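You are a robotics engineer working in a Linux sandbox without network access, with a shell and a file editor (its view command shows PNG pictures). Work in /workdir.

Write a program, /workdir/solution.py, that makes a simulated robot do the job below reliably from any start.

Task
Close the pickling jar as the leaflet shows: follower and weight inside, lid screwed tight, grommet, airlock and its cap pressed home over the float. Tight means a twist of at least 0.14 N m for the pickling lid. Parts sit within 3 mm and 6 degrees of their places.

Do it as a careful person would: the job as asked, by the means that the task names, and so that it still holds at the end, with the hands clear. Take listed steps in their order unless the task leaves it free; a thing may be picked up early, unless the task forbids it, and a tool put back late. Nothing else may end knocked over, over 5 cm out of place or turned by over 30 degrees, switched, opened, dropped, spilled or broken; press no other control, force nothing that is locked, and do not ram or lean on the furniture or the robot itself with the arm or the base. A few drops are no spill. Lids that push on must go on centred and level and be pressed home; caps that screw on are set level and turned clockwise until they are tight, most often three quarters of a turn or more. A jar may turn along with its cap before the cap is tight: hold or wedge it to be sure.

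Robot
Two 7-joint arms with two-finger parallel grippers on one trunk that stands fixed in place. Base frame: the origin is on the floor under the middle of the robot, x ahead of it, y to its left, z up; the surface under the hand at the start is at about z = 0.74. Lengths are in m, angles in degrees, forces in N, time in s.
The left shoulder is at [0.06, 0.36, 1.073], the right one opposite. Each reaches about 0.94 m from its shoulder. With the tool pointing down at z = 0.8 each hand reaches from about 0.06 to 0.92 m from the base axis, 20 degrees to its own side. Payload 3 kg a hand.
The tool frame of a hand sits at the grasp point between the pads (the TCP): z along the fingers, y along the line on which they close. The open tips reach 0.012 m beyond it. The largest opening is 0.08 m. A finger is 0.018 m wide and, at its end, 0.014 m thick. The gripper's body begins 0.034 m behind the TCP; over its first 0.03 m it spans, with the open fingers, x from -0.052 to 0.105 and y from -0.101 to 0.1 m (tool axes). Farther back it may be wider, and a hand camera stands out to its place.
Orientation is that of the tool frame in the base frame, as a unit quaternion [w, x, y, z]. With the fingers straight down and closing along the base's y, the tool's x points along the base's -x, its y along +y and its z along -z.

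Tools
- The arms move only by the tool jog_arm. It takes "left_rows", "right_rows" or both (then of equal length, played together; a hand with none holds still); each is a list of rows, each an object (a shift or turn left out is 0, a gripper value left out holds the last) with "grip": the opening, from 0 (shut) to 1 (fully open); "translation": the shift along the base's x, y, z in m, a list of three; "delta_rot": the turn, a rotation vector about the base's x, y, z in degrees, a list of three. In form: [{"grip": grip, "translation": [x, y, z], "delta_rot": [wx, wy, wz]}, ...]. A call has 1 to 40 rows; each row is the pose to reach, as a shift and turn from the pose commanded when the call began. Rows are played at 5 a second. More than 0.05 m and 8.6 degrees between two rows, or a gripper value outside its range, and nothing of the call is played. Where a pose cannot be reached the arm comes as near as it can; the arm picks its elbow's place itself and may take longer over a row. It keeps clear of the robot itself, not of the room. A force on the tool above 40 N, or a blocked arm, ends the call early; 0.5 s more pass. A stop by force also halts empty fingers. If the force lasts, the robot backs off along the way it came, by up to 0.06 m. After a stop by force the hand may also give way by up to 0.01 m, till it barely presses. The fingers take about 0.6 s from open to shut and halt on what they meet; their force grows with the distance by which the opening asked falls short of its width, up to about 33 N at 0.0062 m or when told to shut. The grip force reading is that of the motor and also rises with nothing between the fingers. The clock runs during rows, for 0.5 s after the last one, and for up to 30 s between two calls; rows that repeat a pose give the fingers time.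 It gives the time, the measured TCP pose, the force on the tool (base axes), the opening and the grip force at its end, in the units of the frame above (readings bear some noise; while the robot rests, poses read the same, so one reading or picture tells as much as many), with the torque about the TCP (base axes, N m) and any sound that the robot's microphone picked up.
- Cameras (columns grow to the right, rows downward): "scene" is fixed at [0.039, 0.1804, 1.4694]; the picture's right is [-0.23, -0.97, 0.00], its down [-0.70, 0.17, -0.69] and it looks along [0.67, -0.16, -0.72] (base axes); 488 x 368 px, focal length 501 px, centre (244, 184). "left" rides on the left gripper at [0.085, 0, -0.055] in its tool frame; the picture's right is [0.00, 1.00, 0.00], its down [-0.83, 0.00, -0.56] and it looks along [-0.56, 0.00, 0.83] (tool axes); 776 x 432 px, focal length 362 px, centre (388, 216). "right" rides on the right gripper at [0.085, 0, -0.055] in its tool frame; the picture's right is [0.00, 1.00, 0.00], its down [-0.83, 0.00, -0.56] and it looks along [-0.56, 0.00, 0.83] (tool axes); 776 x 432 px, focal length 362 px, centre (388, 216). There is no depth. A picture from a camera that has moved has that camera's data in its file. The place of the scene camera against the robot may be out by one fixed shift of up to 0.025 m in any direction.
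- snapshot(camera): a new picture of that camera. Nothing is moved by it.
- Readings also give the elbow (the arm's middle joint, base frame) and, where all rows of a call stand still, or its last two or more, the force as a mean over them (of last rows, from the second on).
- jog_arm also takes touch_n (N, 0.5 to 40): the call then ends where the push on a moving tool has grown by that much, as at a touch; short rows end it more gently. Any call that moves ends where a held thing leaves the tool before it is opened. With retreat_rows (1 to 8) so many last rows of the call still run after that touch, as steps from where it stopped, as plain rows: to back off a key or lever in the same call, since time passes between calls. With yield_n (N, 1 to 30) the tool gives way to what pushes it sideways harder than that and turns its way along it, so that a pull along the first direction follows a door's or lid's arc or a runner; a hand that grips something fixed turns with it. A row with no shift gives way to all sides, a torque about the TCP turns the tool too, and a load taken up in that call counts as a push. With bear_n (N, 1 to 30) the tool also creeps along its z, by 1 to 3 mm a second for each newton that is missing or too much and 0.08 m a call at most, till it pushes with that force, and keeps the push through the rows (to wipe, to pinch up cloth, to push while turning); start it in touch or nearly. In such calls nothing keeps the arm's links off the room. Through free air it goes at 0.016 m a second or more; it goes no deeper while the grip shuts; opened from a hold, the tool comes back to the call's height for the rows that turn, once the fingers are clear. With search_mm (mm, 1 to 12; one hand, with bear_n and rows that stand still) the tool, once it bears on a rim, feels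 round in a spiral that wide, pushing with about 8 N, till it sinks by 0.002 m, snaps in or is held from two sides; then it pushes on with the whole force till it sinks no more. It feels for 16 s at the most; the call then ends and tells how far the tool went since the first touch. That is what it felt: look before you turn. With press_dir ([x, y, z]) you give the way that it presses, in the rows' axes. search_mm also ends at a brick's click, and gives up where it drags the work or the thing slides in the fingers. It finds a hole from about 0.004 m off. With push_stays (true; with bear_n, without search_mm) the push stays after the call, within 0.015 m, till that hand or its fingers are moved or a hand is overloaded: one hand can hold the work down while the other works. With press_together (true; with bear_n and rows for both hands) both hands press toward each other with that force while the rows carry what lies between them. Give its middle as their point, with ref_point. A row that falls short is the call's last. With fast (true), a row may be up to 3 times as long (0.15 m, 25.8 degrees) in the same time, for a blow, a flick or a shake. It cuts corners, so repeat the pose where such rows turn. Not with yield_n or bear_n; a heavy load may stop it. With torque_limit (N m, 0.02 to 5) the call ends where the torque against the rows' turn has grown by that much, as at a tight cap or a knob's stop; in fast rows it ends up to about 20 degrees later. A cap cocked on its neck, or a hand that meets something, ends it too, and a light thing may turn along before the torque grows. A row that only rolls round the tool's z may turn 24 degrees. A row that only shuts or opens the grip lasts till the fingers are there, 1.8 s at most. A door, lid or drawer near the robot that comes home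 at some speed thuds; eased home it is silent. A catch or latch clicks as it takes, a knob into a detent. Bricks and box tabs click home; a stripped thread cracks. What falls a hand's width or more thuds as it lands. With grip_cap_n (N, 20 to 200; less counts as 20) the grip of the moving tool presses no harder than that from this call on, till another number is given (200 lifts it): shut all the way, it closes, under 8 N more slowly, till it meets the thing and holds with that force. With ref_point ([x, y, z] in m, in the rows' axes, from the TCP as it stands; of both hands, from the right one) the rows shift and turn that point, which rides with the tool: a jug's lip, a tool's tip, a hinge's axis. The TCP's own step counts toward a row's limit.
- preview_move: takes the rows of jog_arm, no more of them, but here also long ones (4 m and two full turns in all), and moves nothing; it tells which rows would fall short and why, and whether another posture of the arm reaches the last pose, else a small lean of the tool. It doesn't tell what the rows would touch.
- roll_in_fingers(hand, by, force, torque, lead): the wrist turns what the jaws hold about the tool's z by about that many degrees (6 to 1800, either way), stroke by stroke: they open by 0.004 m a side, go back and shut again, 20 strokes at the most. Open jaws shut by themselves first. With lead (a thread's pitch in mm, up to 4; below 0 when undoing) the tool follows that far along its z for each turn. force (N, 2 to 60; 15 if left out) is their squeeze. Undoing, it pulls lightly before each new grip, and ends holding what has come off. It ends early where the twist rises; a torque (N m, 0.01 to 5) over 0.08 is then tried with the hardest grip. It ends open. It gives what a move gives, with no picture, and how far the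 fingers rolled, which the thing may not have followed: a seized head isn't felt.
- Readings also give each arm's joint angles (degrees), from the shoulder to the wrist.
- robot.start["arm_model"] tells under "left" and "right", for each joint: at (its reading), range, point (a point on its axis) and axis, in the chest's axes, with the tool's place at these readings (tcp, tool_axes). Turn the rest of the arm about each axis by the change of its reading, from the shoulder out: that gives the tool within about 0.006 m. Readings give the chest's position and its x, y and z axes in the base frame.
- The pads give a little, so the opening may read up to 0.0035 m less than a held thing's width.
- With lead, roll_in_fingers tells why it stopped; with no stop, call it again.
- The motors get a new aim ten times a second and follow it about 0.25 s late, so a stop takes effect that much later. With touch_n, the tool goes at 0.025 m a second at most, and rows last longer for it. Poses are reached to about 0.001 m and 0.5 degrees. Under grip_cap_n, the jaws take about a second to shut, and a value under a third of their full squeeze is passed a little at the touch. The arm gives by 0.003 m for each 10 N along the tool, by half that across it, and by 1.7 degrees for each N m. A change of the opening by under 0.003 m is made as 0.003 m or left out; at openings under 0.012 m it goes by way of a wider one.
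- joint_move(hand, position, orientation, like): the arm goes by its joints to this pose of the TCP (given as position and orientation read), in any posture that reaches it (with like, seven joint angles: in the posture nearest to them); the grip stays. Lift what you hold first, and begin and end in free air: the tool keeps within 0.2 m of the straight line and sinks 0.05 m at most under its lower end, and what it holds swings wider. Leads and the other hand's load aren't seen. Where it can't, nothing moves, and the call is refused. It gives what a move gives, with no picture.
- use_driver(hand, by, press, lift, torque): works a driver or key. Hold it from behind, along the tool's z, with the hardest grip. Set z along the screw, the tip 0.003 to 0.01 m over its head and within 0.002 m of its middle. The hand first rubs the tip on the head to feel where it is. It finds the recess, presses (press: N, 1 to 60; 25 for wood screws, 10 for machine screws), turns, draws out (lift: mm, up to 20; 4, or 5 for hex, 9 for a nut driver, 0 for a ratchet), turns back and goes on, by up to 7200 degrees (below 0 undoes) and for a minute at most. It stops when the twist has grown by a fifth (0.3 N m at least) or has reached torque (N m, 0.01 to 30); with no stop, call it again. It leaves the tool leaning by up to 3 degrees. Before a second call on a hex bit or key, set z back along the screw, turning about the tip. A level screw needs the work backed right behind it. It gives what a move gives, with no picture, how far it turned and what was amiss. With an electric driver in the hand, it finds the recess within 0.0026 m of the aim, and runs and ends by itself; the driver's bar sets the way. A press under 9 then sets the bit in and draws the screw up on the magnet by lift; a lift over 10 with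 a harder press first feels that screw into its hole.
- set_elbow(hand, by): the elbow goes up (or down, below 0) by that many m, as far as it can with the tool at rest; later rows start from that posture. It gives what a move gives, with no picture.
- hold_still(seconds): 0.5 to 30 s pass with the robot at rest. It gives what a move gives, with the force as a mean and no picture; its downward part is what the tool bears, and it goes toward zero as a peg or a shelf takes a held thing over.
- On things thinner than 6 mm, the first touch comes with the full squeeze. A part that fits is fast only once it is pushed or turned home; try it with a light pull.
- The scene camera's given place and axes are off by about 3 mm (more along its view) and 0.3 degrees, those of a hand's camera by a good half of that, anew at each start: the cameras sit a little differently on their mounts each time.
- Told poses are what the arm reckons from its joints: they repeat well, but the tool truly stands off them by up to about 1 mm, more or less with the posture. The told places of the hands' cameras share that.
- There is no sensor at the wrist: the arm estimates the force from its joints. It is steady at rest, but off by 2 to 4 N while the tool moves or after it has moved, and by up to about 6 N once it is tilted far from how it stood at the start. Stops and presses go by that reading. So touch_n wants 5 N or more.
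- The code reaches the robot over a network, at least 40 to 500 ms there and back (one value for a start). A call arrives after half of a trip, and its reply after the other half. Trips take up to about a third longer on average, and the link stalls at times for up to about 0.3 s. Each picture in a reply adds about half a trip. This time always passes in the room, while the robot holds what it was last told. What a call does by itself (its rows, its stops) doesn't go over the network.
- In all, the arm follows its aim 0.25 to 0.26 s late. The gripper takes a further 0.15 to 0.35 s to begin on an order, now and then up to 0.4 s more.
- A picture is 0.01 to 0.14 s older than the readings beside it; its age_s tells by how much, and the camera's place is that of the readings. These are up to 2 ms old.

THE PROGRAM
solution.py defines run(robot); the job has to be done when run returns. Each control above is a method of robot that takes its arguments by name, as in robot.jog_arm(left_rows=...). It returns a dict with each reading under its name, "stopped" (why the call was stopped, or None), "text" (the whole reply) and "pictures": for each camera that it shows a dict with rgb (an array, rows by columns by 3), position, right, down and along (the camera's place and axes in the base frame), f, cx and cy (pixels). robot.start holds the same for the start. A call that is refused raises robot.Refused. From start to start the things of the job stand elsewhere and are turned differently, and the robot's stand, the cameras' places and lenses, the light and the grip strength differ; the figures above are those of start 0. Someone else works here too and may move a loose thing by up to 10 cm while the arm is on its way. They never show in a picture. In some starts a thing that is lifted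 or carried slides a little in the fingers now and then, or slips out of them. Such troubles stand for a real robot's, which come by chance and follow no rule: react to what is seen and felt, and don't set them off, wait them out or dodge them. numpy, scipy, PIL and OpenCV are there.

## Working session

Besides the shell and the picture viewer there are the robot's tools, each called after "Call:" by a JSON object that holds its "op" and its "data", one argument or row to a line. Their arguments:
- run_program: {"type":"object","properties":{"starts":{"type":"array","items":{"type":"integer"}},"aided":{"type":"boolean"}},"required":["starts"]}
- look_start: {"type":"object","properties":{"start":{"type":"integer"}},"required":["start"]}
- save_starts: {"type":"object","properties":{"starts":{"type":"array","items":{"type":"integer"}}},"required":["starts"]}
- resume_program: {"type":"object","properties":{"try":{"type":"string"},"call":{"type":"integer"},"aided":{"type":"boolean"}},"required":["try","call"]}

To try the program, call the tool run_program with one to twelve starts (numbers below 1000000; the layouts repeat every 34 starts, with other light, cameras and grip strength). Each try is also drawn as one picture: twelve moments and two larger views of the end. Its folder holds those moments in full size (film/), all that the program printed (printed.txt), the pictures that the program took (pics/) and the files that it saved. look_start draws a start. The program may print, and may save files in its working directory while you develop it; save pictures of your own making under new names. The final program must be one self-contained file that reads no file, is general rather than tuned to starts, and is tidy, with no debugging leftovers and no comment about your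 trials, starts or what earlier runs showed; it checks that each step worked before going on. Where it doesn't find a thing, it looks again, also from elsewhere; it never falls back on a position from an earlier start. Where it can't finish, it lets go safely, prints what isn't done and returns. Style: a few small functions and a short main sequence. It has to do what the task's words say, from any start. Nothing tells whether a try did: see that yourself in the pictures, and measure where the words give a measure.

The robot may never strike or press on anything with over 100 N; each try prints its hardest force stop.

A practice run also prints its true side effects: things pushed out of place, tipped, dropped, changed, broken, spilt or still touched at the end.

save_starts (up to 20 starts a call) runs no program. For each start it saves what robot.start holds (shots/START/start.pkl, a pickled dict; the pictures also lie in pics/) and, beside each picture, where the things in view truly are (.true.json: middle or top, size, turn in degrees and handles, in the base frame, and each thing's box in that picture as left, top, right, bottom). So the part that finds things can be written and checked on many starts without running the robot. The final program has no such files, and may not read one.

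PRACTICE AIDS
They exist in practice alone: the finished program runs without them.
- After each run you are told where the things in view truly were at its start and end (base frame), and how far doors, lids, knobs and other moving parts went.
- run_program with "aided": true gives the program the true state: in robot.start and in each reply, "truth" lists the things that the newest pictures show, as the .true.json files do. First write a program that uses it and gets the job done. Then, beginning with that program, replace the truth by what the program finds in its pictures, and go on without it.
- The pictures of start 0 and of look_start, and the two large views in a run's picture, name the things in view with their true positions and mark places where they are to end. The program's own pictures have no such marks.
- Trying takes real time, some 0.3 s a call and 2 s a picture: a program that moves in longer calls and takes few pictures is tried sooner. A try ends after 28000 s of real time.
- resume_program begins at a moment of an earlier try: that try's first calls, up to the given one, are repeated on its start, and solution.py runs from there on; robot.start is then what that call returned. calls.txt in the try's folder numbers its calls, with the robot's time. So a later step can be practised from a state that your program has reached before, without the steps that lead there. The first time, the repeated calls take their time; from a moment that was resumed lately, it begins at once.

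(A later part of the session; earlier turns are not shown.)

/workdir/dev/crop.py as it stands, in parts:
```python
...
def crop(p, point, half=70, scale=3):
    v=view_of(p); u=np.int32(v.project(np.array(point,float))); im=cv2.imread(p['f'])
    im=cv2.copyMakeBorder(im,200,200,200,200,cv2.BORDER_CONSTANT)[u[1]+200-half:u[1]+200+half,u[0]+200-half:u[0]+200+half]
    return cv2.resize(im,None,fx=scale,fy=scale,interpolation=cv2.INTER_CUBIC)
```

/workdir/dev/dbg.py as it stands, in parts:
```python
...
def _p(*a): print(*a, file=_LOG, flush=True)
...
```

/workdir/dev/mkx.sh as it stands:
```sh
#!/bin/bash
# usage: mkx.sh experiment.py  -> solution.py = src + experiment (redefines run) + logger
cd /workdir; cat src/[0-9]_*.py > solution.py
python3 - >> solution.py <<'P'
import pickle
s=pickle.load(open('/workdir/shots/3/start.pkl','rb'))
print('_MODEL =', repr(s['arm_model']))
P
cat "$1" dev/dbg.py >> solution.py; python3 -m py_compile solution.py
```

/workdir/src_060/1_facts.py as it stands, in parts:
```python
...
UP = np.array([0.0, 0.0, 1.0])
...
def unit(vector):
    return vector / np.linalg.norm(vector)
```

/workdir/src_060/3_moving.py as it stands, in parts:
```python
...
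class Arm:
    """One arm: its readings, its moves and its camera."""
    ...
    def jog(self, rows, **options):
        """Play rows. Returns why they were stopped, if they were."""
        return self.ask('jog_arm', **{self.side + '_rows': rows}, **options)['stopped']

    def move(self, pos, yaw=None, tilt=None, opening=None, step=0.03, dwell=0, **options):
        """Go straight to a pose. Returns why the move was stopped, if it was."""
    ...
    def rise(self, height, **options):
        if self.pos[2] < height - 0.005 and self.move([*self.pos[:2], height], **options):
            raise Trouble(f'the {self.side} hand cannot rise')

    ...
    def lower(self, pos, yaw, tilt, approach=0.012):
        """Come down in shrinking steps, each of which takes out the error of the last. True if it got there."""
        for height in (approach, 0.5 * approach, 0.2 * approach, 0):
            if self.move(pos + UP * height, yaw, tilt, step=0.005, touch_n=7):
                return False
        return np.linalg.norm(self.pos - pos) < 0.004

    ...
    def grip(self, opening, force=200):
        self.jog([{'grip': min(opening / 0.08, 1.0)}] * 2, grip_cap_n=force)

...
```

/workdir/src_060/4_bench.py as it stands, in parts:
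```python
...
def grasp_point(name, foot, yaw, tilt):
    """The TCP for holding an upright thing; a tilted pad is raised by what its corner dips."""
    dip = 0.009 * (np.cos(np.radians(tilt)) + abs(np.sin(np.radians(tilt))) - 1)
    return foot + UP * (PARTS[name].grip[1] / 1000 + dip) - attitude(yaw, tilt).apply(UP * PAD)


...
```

```bash
cd /workdir; cat > dev/x37.py <<'P'


def run(robot):
    robot.start.setdefault('arm_model', _MODEL)
    arm = Arm(robot, 'right')
    yaw = arm.yaw

    def show(tag):
        robot.snapshot(camera='scene'); robot.snapshot(camera='right')
        _p('====', tag, arm.snaps, {k: (_T[k]['centre'], _T[k]['tilt'], _T[k].get('foot_top_z')) for k in ('cap', 'airlock') if k in _T})
    show('as left')
    arm.lower(np.array([0.635, -0.0965, 0.970]), yaw, 0)
    arm.move([0.635, -0.0965, 0.954], yaw, 0, step=0.002, touch_n=6)
    show('touched')
    way = 0.12 * unit((arm.shoulder - arm.pos) * [1, 1, 0]) - UP
    for depth in (0.003, 0.005, 0.007, 0.009, 0.011, 0.013):
        arm.jog([{'translation': list(t * depth * way)} for t in (0.5, 1, 1, 0.5, 0)])
        show(f'pressed {depth}')
    arm.rise(arm.pos[2] + 0.035, step=0.008)
    show('lifted')
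P
dev/mkx.sh dev/x37.py; grep -H -B3 -A2 "heard: pop" runs/*/log.txt | cut -c1-260 | sed -E 's/ E \[[^]]*\] J \[[^]]*\]//'
```

```text
runs/017_start10/log.txt-#296 523.6 r [0.7821, -0.1127, 0.9713] yaw 109.1 tilt 0.2,0.0 F [0.5, -1.6, 2.0] Tz -0.05 w 0.0 g 27.2 {'touch_n': 7}
runs/017_start10/log.txt-#297 525.6 r [0.7823, -0.1123, 0.9661] yaw 109.1 tilt -0.3,0.0 F [0.4, -0.9, 2.9] Tz -0.03 w 0.0 g 27.4 {'touch_n': 6} stopped in row 5 (right hand): the force on the tool changed by as much as was asked; the commanded pose now lies on
runs/017_start10/log.txt-#298 527.6 r [0.7827, -0.1123, 0.9647] yaw 109.1 tilt -0.2,-0.3 F [-2.7, -2.5, 14.4] Tz -0.01 w 0.0 g 26.7 {'bear_n': 15} heard: snap
runs/017_start10/log.txt:#299 529.6 r [0.783, -0.1123, 0.9644] yaw 109.1 tilt -0.1,-0.7 F [-3.6, -3.7, 29.3] Tz -0.03 w 0.0 g 26.6 {'bear_n': 30} heard: pop
runs/017_start10/log.txt-#300 531.4 r [0.7821, -0.1128, 0.9795] yaw 109.1 tilt -0.1,0.3 F [-0.3, -0.7, 0.3] Tz -0.04 w 0.0 g 27.2 
runs/017_start10/log.txt-#301 532.5 r [0.7739, -0.0884, 0.9923] yaw 109.1 tilt -0.1,0.4 F [0.0, 0.4, 0.4] Tz 0.18 w 0.0 g 26.9 
--
runs/019_start10/log.txt-   T [0.11 0.06 0.05] [('stopped', None)]
runs/019_start10/log.txt-#13 541.1 r [0.7823, -0.1126, 0.9641] yaw 109.1 tilt -0.1,-0.3 F [-2.0, -2.4, 19.9] Tz 0.05 w 0.0 g 27.1 
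runs/019_start10/log.txt-   T [0.09 0.07 0.05] [('stopped', None)]
runs/019_start10/log.txt:#14 542.3 r [0.7823, -0.1125, 0.964] yaw 109.5 tilt 0.2,0.1 F [-2.1, -2.5, 21.6] Tz 0.07 w 0.0 g 26.7  heard: pop
runs/019_start10/log.txt-   T [0.16 0.08 0.07] [('stopped', None), ('heard', 'pop')]
runs/019_start10/log.txt-#15 544.6 r [0.7811, -0.1136, 0.9834] yaw 109.5 tilt 0.1,0.8 F [-0.6, -1.0, -0.1] Tz 0.1 w 0.0 g 27.1  heard: snap
--
runs/020_start10/log.txt-#3 529.2 r [0.7828, -0.1121, 0.9656] yaw 109.1 tilt -0.1,-0.2 F [-1.6, -1.9, 11.0] Tz -0.03 w 0.0 g 27.3 
runs/020_start10/log.txt-#4 530.4 r [0.7823, -0.1125, 0.9645] yaw 109.1 tilt -0.2,-0.3 F [-2.9, -2.4, 13.6] Tz -0.07 w 0.0 g 27.2  heard: snap
runs/020_start10/log.txt-#5 531.6 r [0.7827, -0.1123, 0.9645] yaw 109.1 tilt -0.3,-0.4 F [-3.7, -2.6, 18.1] Tz -0.03 w 0.0 g 27.3 
runs/020_start10/log.txt:#6 532.7 r [0.7826, -0.1124, 0.9643] yaw 109.1 tilt -0.1,-0.6 F [-3.4, -1.9, 22.3] Tz -0.01 w 0.0 g 27.1  heard: pop
runs/020_start10/log.txt-#10 539.2 r [0.7828, -0.1125, 0.9642] yaw 109.1 tilt -0.1,-0.7 F [-3.8, -2.2, 27.2] Tz -0.05 w 0.0 g 27.5 
runs/020_start10/log.txt-#11 540.4 r [0.7831, -0.1123, 0.9641] yaw 109.1 tilt -0.1,-0.8 F [-4.3, -3.4, 31.9] Tz -0.02 w 0.0 g 27.7 
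--
runs/029_start10/log.txt-#2 528.7 r [0.7821, -0.1124, 0.9654] yaw 109.1 tilt -0.2,-0.0 F [1.4, -0.3, 1.7] Tz -0.1 w 0.0 g 27.3  heard: snap
runs/029_start10/log.txt:#3 530.1 r [0.7829, -0.1119, 0.9642] yaw 109.1 tilt -0.1,-0.8 F [-4.9, -3.1, 29.3] Tz -0.07 w 0.0 g 26.8  heard: pop
runs/029_start10/log.txt-#5 535.1 r [0.7831, -0.112, 0.9641] yaw 109.1 tilt -0.1,-0.9 F [-4.7, -3.2, 32.1] Tz -0.05 w 0.0 g 27.3 
runs/029_start10/log.txt-#6 536.5 r [0.7824, -0.1126, 0.9652] yaw 109.1 tilt -0.2,-0.0 F [0.7, -1.0, 0.8] Tz 0.1 w 0.0 g 26.6 
```

Call:
{"op": "resume_program", "data": {
  "try": "060_start239",
  "call": 479,
  "aided": true
}}

```text
start 239: the program ran to its end; ended at 1028 s after 30 calls; force stops 0; side effects: none; picture: runs/063_start239/film.png
truly, at the start (base frame, m): pickling jar middle [0.626, -0.103, 0.81], turned 179.0 degrees; pickle follower middle [0.692, 0.026, 0.755], turned -126.0 degrees; pickling weight middle [0.761, -0.144, 0.749], turned -145.0 degrees; airlock float middle [0.536, 0.013, 0.755], turned 77.0 degrees; pickling lid middle [0.79, 0.02, 0.751], turned -125.0 degrees; rubber grommet middle [0.48, -0.019, 0.749], turned 6.0 degrees; airlock middle [0.484, -0.136, 0.777], turned -176.0 degrees; airlock cap middle [0.393, -0.058, 0.746], turned 66.0 degrees; pickling jar leaflet middle [0.645, -0.384, 0.873], turned -173.0 degrees; drying block middle [0.484, -0.136, 0.75], turned -176.0 degrees
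truly, at the end (base frame, m): pickling jar middle [0.635, -0.097, 0.81], turned 151.0 degrees; pickle follower middle [0.636, -0.096, 0.863], turned 153.0 degrees; pickling weight middle [0.637, -0.096, 0.861], turned -83.0 degrees; airlock float middle [0.636, -0.097, 0.929], turned -166.0 degrees; pickling lid middle [0.635, -0.097, 0.878], turned 106.0 degrees; rubber grommet middle [0.635, -0.097, 0.89], turned 94.0 degrees; airlock middle [0.635, -0.097, 0.916], turned -82.0 degrees; airlock cap middle [0.635, -0.097, 0.948], turned 137.0 degrees; drying block middle [0.484, -0.135, 0.75], turned -176.0 degrees; pickling jar leaflet middle [0.645, -0.384, 0.873], turned -173.0 degrees
```

```bash
cd /workdir; cp src_060/solution_final.py solution.py; cut -c1-420 runs/063_start239/log.txt | sed -E 's/ E \[[^]]*\] J \[[^]]*\]//' | grep -vE "^#[0-9]+ snap $"
```

```text
==== as left 0 {'cap': ([0.635, -0.097, 0.948], 0, [0.941, 0.954]), 'airlock': ([0.635, -0.097, 0.916], 0, [0.883, 0.949])}
#3 1004.7 r [0.6351, -0.096, 0.9819] yaw 114.1 tilt 0.1,0.4 F [1.2, 0.4, -0.5] Tz -0.1 w 0.0 g 22.5 {'touch_n': 7}
#4 1005.9 r [0.6356, -0.0967, 0.9766] yaw 114.1 tilt 0.0,-0.2 F [0.4, -1.9, -1.3] Tz -0.05 w 0.0 g 22.7 {'touch_n': 7}
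#5 1006.8 r [0.6347, -0.0966, 0.9726] yaw 114.1 tilt 0.0,-0.2 F [2.4, -1.9, -0.2] Tz -0.05 w 0.0 g 23.0 {'touch_n': 7}
#6 1007.8 r [0.6349, -0.0967, 0.9699] yaw 114.1 tilt 0.0,-0.2 F [3.2, -2.1, -0.7] Tz -0.03 w 0.0 g 22.5 {'touch_n': 7}
#7 1009.6 r [0.6354, -0.0968, 0.9659] yaw 114.1 tilt -0.3,0.4 F [1.7, -0.9, -0.5] Tz 0.05 w 0.0 g 22.5 {'touch_n': 6} stopped in row 5 (right hand): the force on the tool changed by as much as was asked; the commanded pose now lies on the row's line, as far along as the tool got
==== touched 0 {'cap': ([0.635, -0.097, 0.948], 0, [0.941, 0.954]), 'airlock': ([0.635, -0.097, 0.916], 0, [0.883, 0.949])}
#10 1012.1 r [0.6345, -0.0959, 0.9659] yaw 114.1 tilt -0.3,0.4 F [1.7, -2.8, -0.5] Tz -0.02 w 0.0 g 23.0 
==== pressed 0.003 0 {'cap': ([0.635, -0.097, 0.948], 0, [0.941, 0.954]), 'airlock': ([0.635, -0.097, 0.916], 0, [0.883, 0.949])}
#13 1014.5 r [0.6346, -0.096, 0.9659] yaw 114.1 tilt -0.3,0.4 F [2.6, -1.5, -1.9] Tz -0.15 w 0.0 g 22.2 
==== pressed 0.005 0 {'cap': ([0.635, -0.097, 0.948], 0, [0.941, 0.954]), 'airlock': ([0.635, -0.097, 0.916], 0, [0.883, 0.949])}
#16 1017.0 r [0.6346, -0.0961, 0.9659] yaw 114.1 tilt -0.3,0.4 F [-0.9, 0.0, -0.7] Tz -0.07 w 0.0 g 23.4 
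==== pressed 0.007 0 {'cap': ([0.635, -0.097, 0.948], 0, [0.941, 0.954]), 'airlock': ([0.635, -0.097, 0.916], 0, [0.883, 0.949])}
#19 1019.6 r [0.6346, -0.0962, 0.9659] yaw 114.1 tilt -0.3,0.4 F [1.0, 0.3, -0.3] Tz -0.03 w 0.0 g 22.2 
==== pressed 0.009 0 {'cap': ([0.635, -0.097, 0.948], 0, [0.941, 0.954]), 'airlock': ([0.635, -0.097, 0.916], 0, [0.883, 0.949])}
#22 1022.3 r [0.6346, -0.0962, 0.9659] yaw 114.1 tilt -0.3,0.4 F [0.2, -1.5, -0.4] Tz -0.13 w 0.0 g 22.3 
==== pressed 0.011 0 {'cap': ([0.635, -0.097, 0.948], 0, [0.941, 0.954]), 'airlock': ([0.635, -0.097, 0.916], 0, [0.883, 0.949])}
#25 1024.9 r [0.6346, -0.0961, 0.9659] yaw 114.1 tilt -0.1,0.3 F [1.6, 0.6, -1.0] Tz -0.1 w 0.0 g 22.6 
==== pressed 0.013 0 {'cap': ([0.635, -0.097, 0.948], 0, [0.941, 0.954]), 'airlock': ([0.635, -0.097, 0.916], 0, [0.883, 0.949])}
#28 1027.5 r [0.6344, -0.0964, 1.0013] yaw 114.1 tilt -0.2,0.3 F [1.5, -2.0, -2.9] Tz -0.03 w 0.0 g 22.4 
==== lifted 0 {'cap': ([0.635, -0.097, 0.948], 0, [0.941, 0.954]), 'airlock': ([0.635, -0.097, 0.916], 0, [0.883, 0.949])}
END {'jar': ([0.635, -0.097, 0.81], 0), 'follower': ([0.636, -0.096, 0.863], 0), 'weight': ([0.637, -0.096, 0.861], 0), 'float': ([0.636, -0.097, 0.929], 0), 'lid': ([0.635, -0.097, 0.878], 0), 'grommet': ([0.635, -0.097, 0.89], 0), 'airlock': ([0.635, -0.097, 0.916], 0), 'cap': ([0.635, -0.097, 0.948], 0), 'block': ([0.484, -0.135, 0.75], 0)}
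```

```bash
cd /workdir; cat > dev/x37.py <<'P'


def run(robot):
    robot.start.setdefault('arm_model', _MODEL)
    arm = Arm(robot, 'right')
    yaw = arm.yaw

    def show(tag):
        robot.snapshot(camera='scene'); robot.snapshot(camera='right')
        _p('====', tag, arm.snaps, {k: (_T[k]['centre'], _T[k]['tilt']) for k in ('cap', 'airlock', 'jar') if k in _T})
    show('as left')
    arm.grip(0.06)
    arm.lower(grasp_point('cap', np.array([0.635, -0.0968, 0.9405]), yaw, 0), yaw, 0)
    arm.grip(0, 20)
    show('gripped')
    for _ in range(4):
        arm.move(arm.pos + 0.003 * UP, step=0.002, dwell=3)
        show('pulled')
P
dev/mkx.sh dev/x37.py
```

```text
(no output)
```

Call:
{"op": "resume_program", "data": {
  "try": "060_start239",
  "call": 479,
  "aided": true
}}

```text
start 239: the program ran to its end; ended at 1023 s after 22 calls; force stops 0; side effects: pj cap is still touched; picture: runs/064_start239/film.png
truly, at the start (base frame, m): pickling jar middle [0.626, -0.103, 0.81], turned 179.0 degrees; pickle follower middle [0.692, 0.026, 0.755], turned -126.0 degrees; pickling weight middle [0.761, -0.144, 0.749], turned -145.0 degrees; airlock float middle [0.536, 0.013, 0.755], turned 77.0 degrees; pickling lid middle [0.79, 0.02, 0.751], turned -125.0 degrees; rubber grommet middle [0.48, -0.019, 0.749], turned 6.0 degrees; airlock middle [0.484, -0.136, 0.777], turned -176.0 degrees; airlock cap middle [0.393, -0.058, 0.746], turned 66.0 degrees; pickling jar leaflet middle [0.645, -0.384, 0.873], turned -173.0 degrees; drying block middle [0.484, -0.136, 0.75], turned -176.0 degrees
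truly, at the end (base frame, m): pickling jar middle [0.635, -0.096, 0.819], turned 151.0 degrees; pickle follower middle [0.636, -0.096, 0.872], turned 153.0 degrees; pickling weight middle [0.637, -0.095, 0.87], turned -83.0 degrees; airlock float middle [0.637, -0.096, 0.939], turned -166.0 degrees; pickling lid middle [0.635, -0.096, 0.887], turned 106.0 degrees; rubber grommet middle [0.635, -0.096, 0.9], turned 94.0 degrees; airlock middle [0.635, -0.096, 0.926], turned -82.0 degrees; airlock cap middle [0.635, -0.097, 0.957], turned 137.0 degrees; drying block middle [0.484, -0.135, 0.75], turned -176.0 degrees; pickling jar leaflet middle [0.645, -0.384, 0.873], turned -173.0 degrees
```

```bash
cd /workdir; cp src_060/solution_final.py solution.py; md5sum solution.py; cut -c1-300 runs/064_start239/log.txt | sed -E 's/ E \[[^]]*\] J \[[^]]*\]//' | grep -vE "^#[0-9]+ snap $"
```

```text
62c24b55cfc638c287552b9795b50aac  solution.py
==== as left 0 {'cap': ([0.635, -0.097, 0.948], 0), 'airlock': ([0.635, -0.097, 0.916], 0), 'jar': ([0.635, -0.097, 0.81], 0)}
#3 1004.7 r [0.6344, -0.0965, 0.9998] yaw 114.1 tilt 0.0,-0.2 F [1.6, -1.8, -1.7] Tz -0.13 w 0.0595 g 0.1 {'grip_cap_n': 200}
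#4 1006.9 r [0.6354, -0.0967, 0.9677] yaw 114.1 tilt 0.1,0.4 F [0.5, -1.4, 0.8] Tz -0.05 w 0.0595 g 0.0 {'touch_n': 7}
#5 1008.0 r [0.6354, -0.0968, 0.9613] yaw 114.1 tilt 0.0,-0.2 F [1.6, 0.3, -1.4] Tz -0.07 w 0.0595 g 0.0 {'touch_n': 7}
#6 1009.0 r [0.6345, -0.0974, 0.9567] yaw 114.1 tilt -0.1,-0.1 F [2.6, -1.7, -0.6] Tz -0.05 w 0.0595 g 0.1 {'touch_n': 7}
#7 1009.9 r [0.6352, -0.0957, 0.955] yaw 114.1 tilt -0.1,-0.1 F [1.2, -2.3, -2.5] Tz -0.13 w 0.0595 g 0.1 {'touch_n': 7}
#8 1012.4 r [0.6349, -0.0965, 0.9551] yaw 114.1 tilt 0.0,-0.2 F [0.7, -2.7, -3.3] Tz -0.08 w 0.0403 g 19.6 {'grip_cap_n': 20}
==== gripped 0 {'cap': ([0.635, -0.097, 0.948], 0), 'airlock': ([0.635, -0.097, 0.916], 0), 'jar': ([0.635, -0.097, 0.81], 0)}
#11 1014.9 r [0.6351, -0.0965, 0.9554] yaw 114.1 tilt 0.1,0.4 F [0.0, -2.1, -9.4] Tz -0.05 w 0.0403 g 19.5 
==== pulled 0 {'cap': ([0.635, -0.097, 0.948], 0), 'airlock': ([0.635, -0.097, 0.916], 0), 'jar': ([0.635, -0.097, 0.81], 0)}
#14 1017.5 r [0.6351, -0.0967, 0.9578] yaw 114.1 tilt 0.0,-0.2 F [1.7, -2.2, -11.8] Tz -0.05 w 0.0403 g 19.9 
==== pulled 0 {'cap': ([0.635, -0.097, 0.95], 0), 'airlock': ([0.636, -0.097, 0.919], 0), 'jar': ([0.636, -0.097, 0.813], 0)}
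#17 1020.0 r [0.6353, -0.097, 0.9614] yaw 114.1 tilt 0.0,-0.2 F [1.9, -2.1, -10.5] Tz -0.07 w 0.0403 g 19.7 
==== pulled 0 {'cap': ([0.636, -0.097, 0.954], 0), 'airlock': ([0.636, -0.097, 0.922], 0), 'jar': ([0.636, -0.097, 0.816], 0)}
#20 1022.6 r [0.6347, -0.0963, 0.965] yaw 114.1 tilt 0.0,-0.2 F [3.2, -0.5, -10.3] Tz -0.13 w 0.0403 g 19.5 
==== pulled 0 {'cap': ([0.635, -0.097, 0.957], 0), 'airlock': ([0.635, -0.096, 0.926], 0), 'jar': ([0.635, -0.096, 0.819], 0)}
END {'jar': ([0.635, -0.096, 0.819], 0), 'follower': ([0.636, -0.096, 0.872], 0), 'weight': ([0.637, -0.095, 0.87], 0), 'float': ([0.637, -0.096, 0.939], 0), 'lid': ([0.635, -0.096, 0.887], 0), 'grommet': ([0.635, -0.096, 0.9], 0), 'airlock': ([0.635, -0.096, 0.926], 0), 'cap': ([0.635, -0.097, 0.95
```

```bash
cd /workdir; python3 - <<'P'
from PIL import Image, ImageDraw
import glob
W=Image.new('RGB',(1920,2*400))
for i,s in enumerate((240,241,246)):
    im=Image.open(f'runs/060_start{s}/film.png').convert('RGB')
    W.paste(im.crop((0,600,640,1000)),(640*i,0)); W.paste(im.crop((640,600,1280,1000)),(640*i,400))
    ImageDraw.Draw(W).text((640*i+4,4),str(s),fill='white')
W.save('v/ends_060.png')
P
for s in 240 241 246 238; do ls runs/060_start$s/pics/*.png | wc -l; done
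```

```text
71
64
55
89
```

View /workdir/v/ends_060.png

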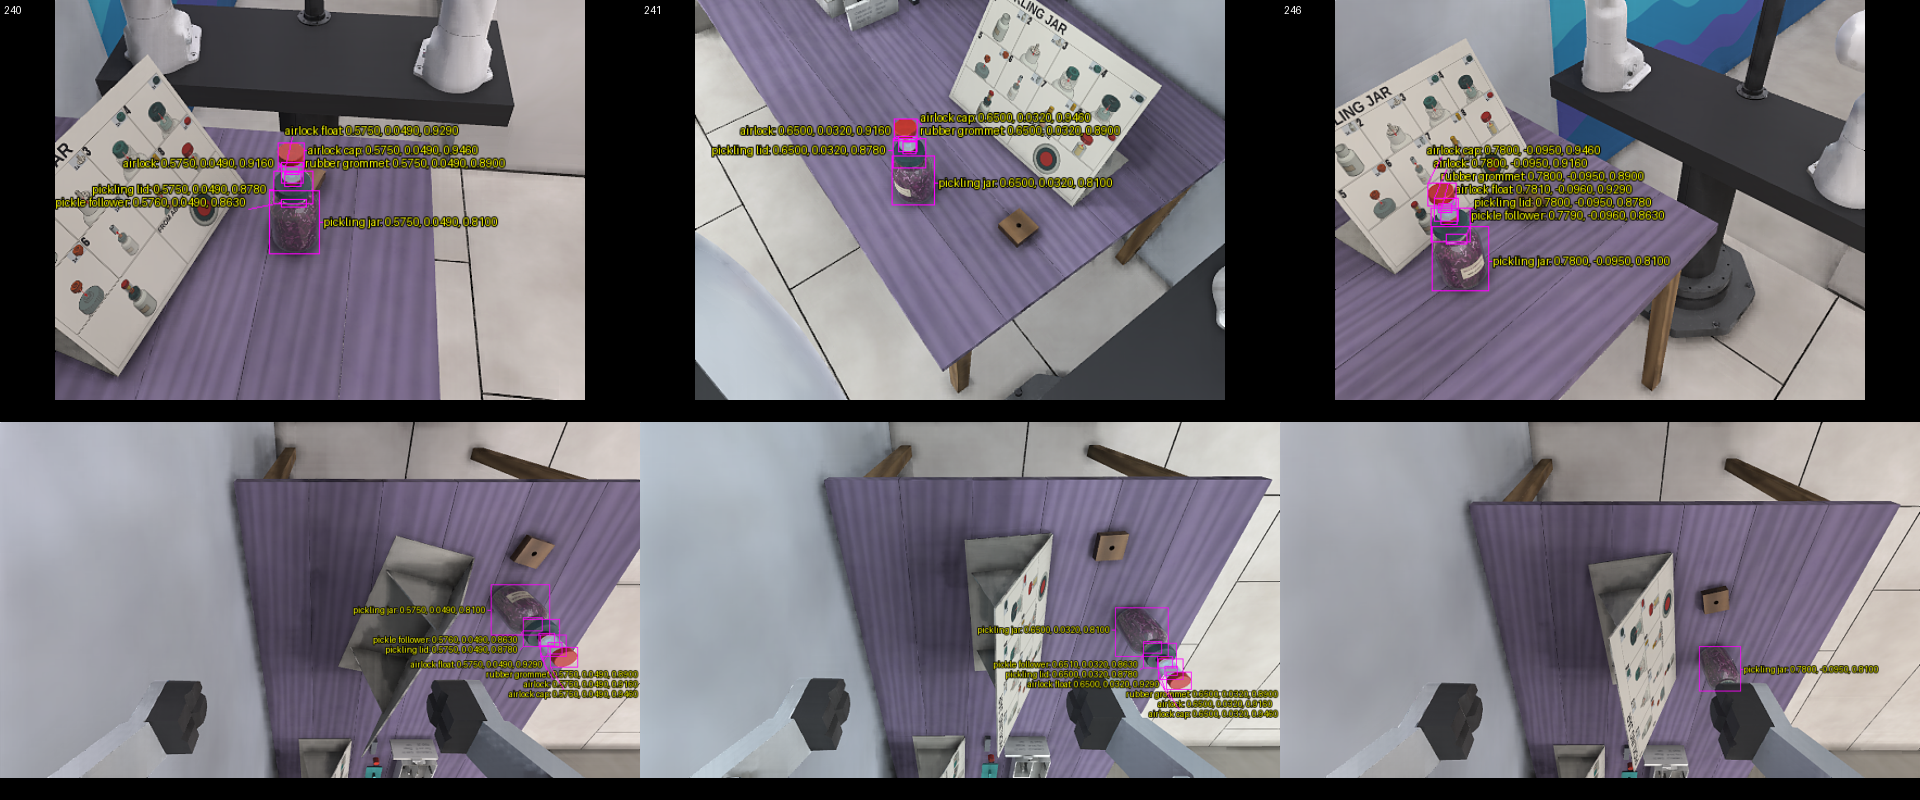

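View /workdir/runs/060_start238/film.png

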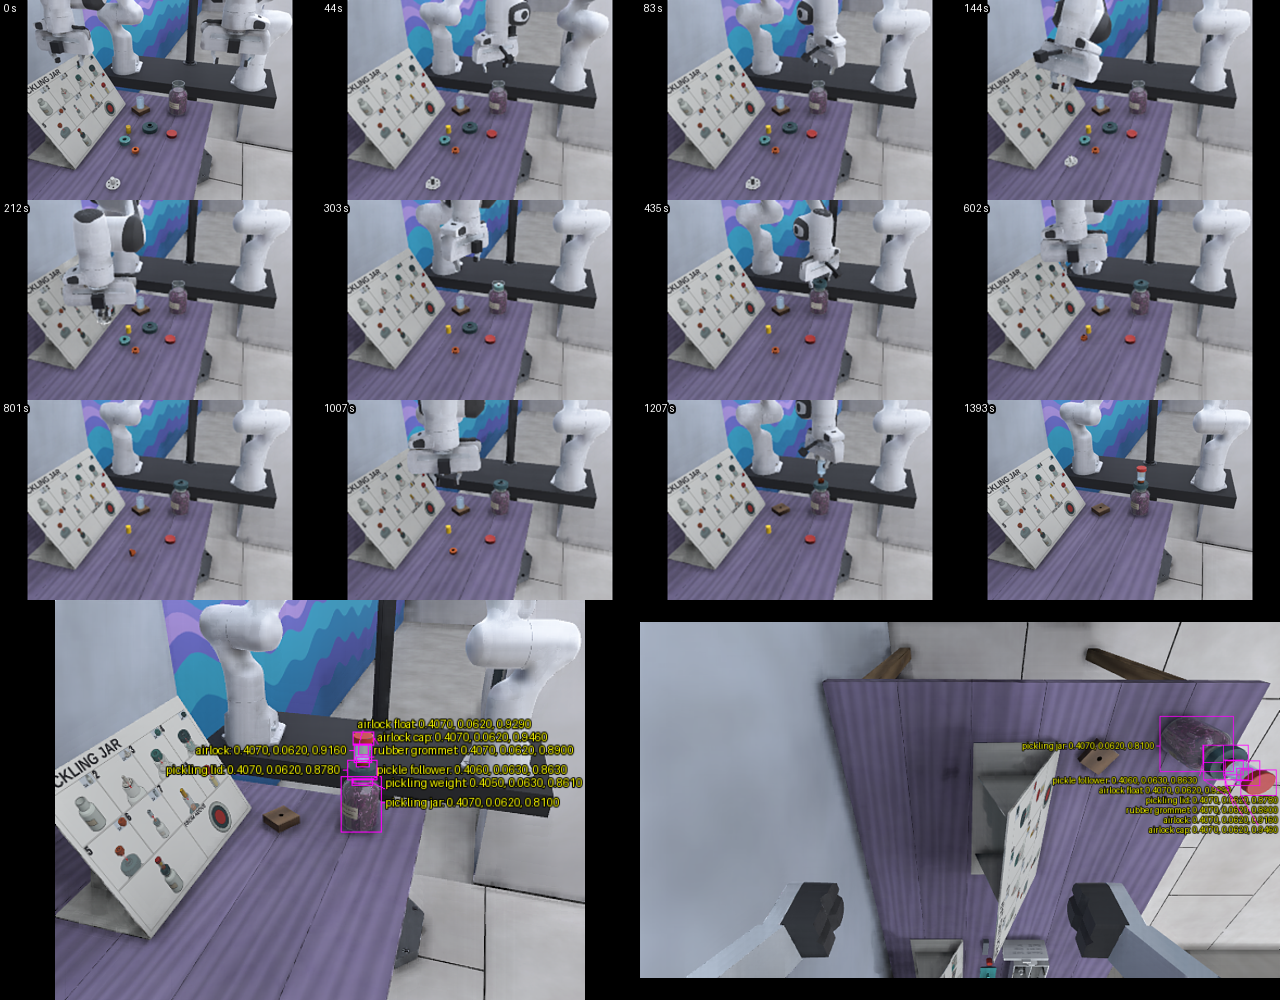

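```bash
cd /workdir && md5sum solution.py src_060/solution_final.py && python3 -m py_compile solution.py && echo compiles && wc -l solution.py && grep -nE "open\(|pickle|truth|np\.load|imread|imwrite|\.save\(" solution.py || echo "no file access or truth use found"
```

```text
62c24b55cfc638c287552b9795b50aac  solution.py
62c24b55cfc638c287552b9795b50aac  src_060/solution_final.py
compiles
1171 solution.py
no file access or truth use found
```

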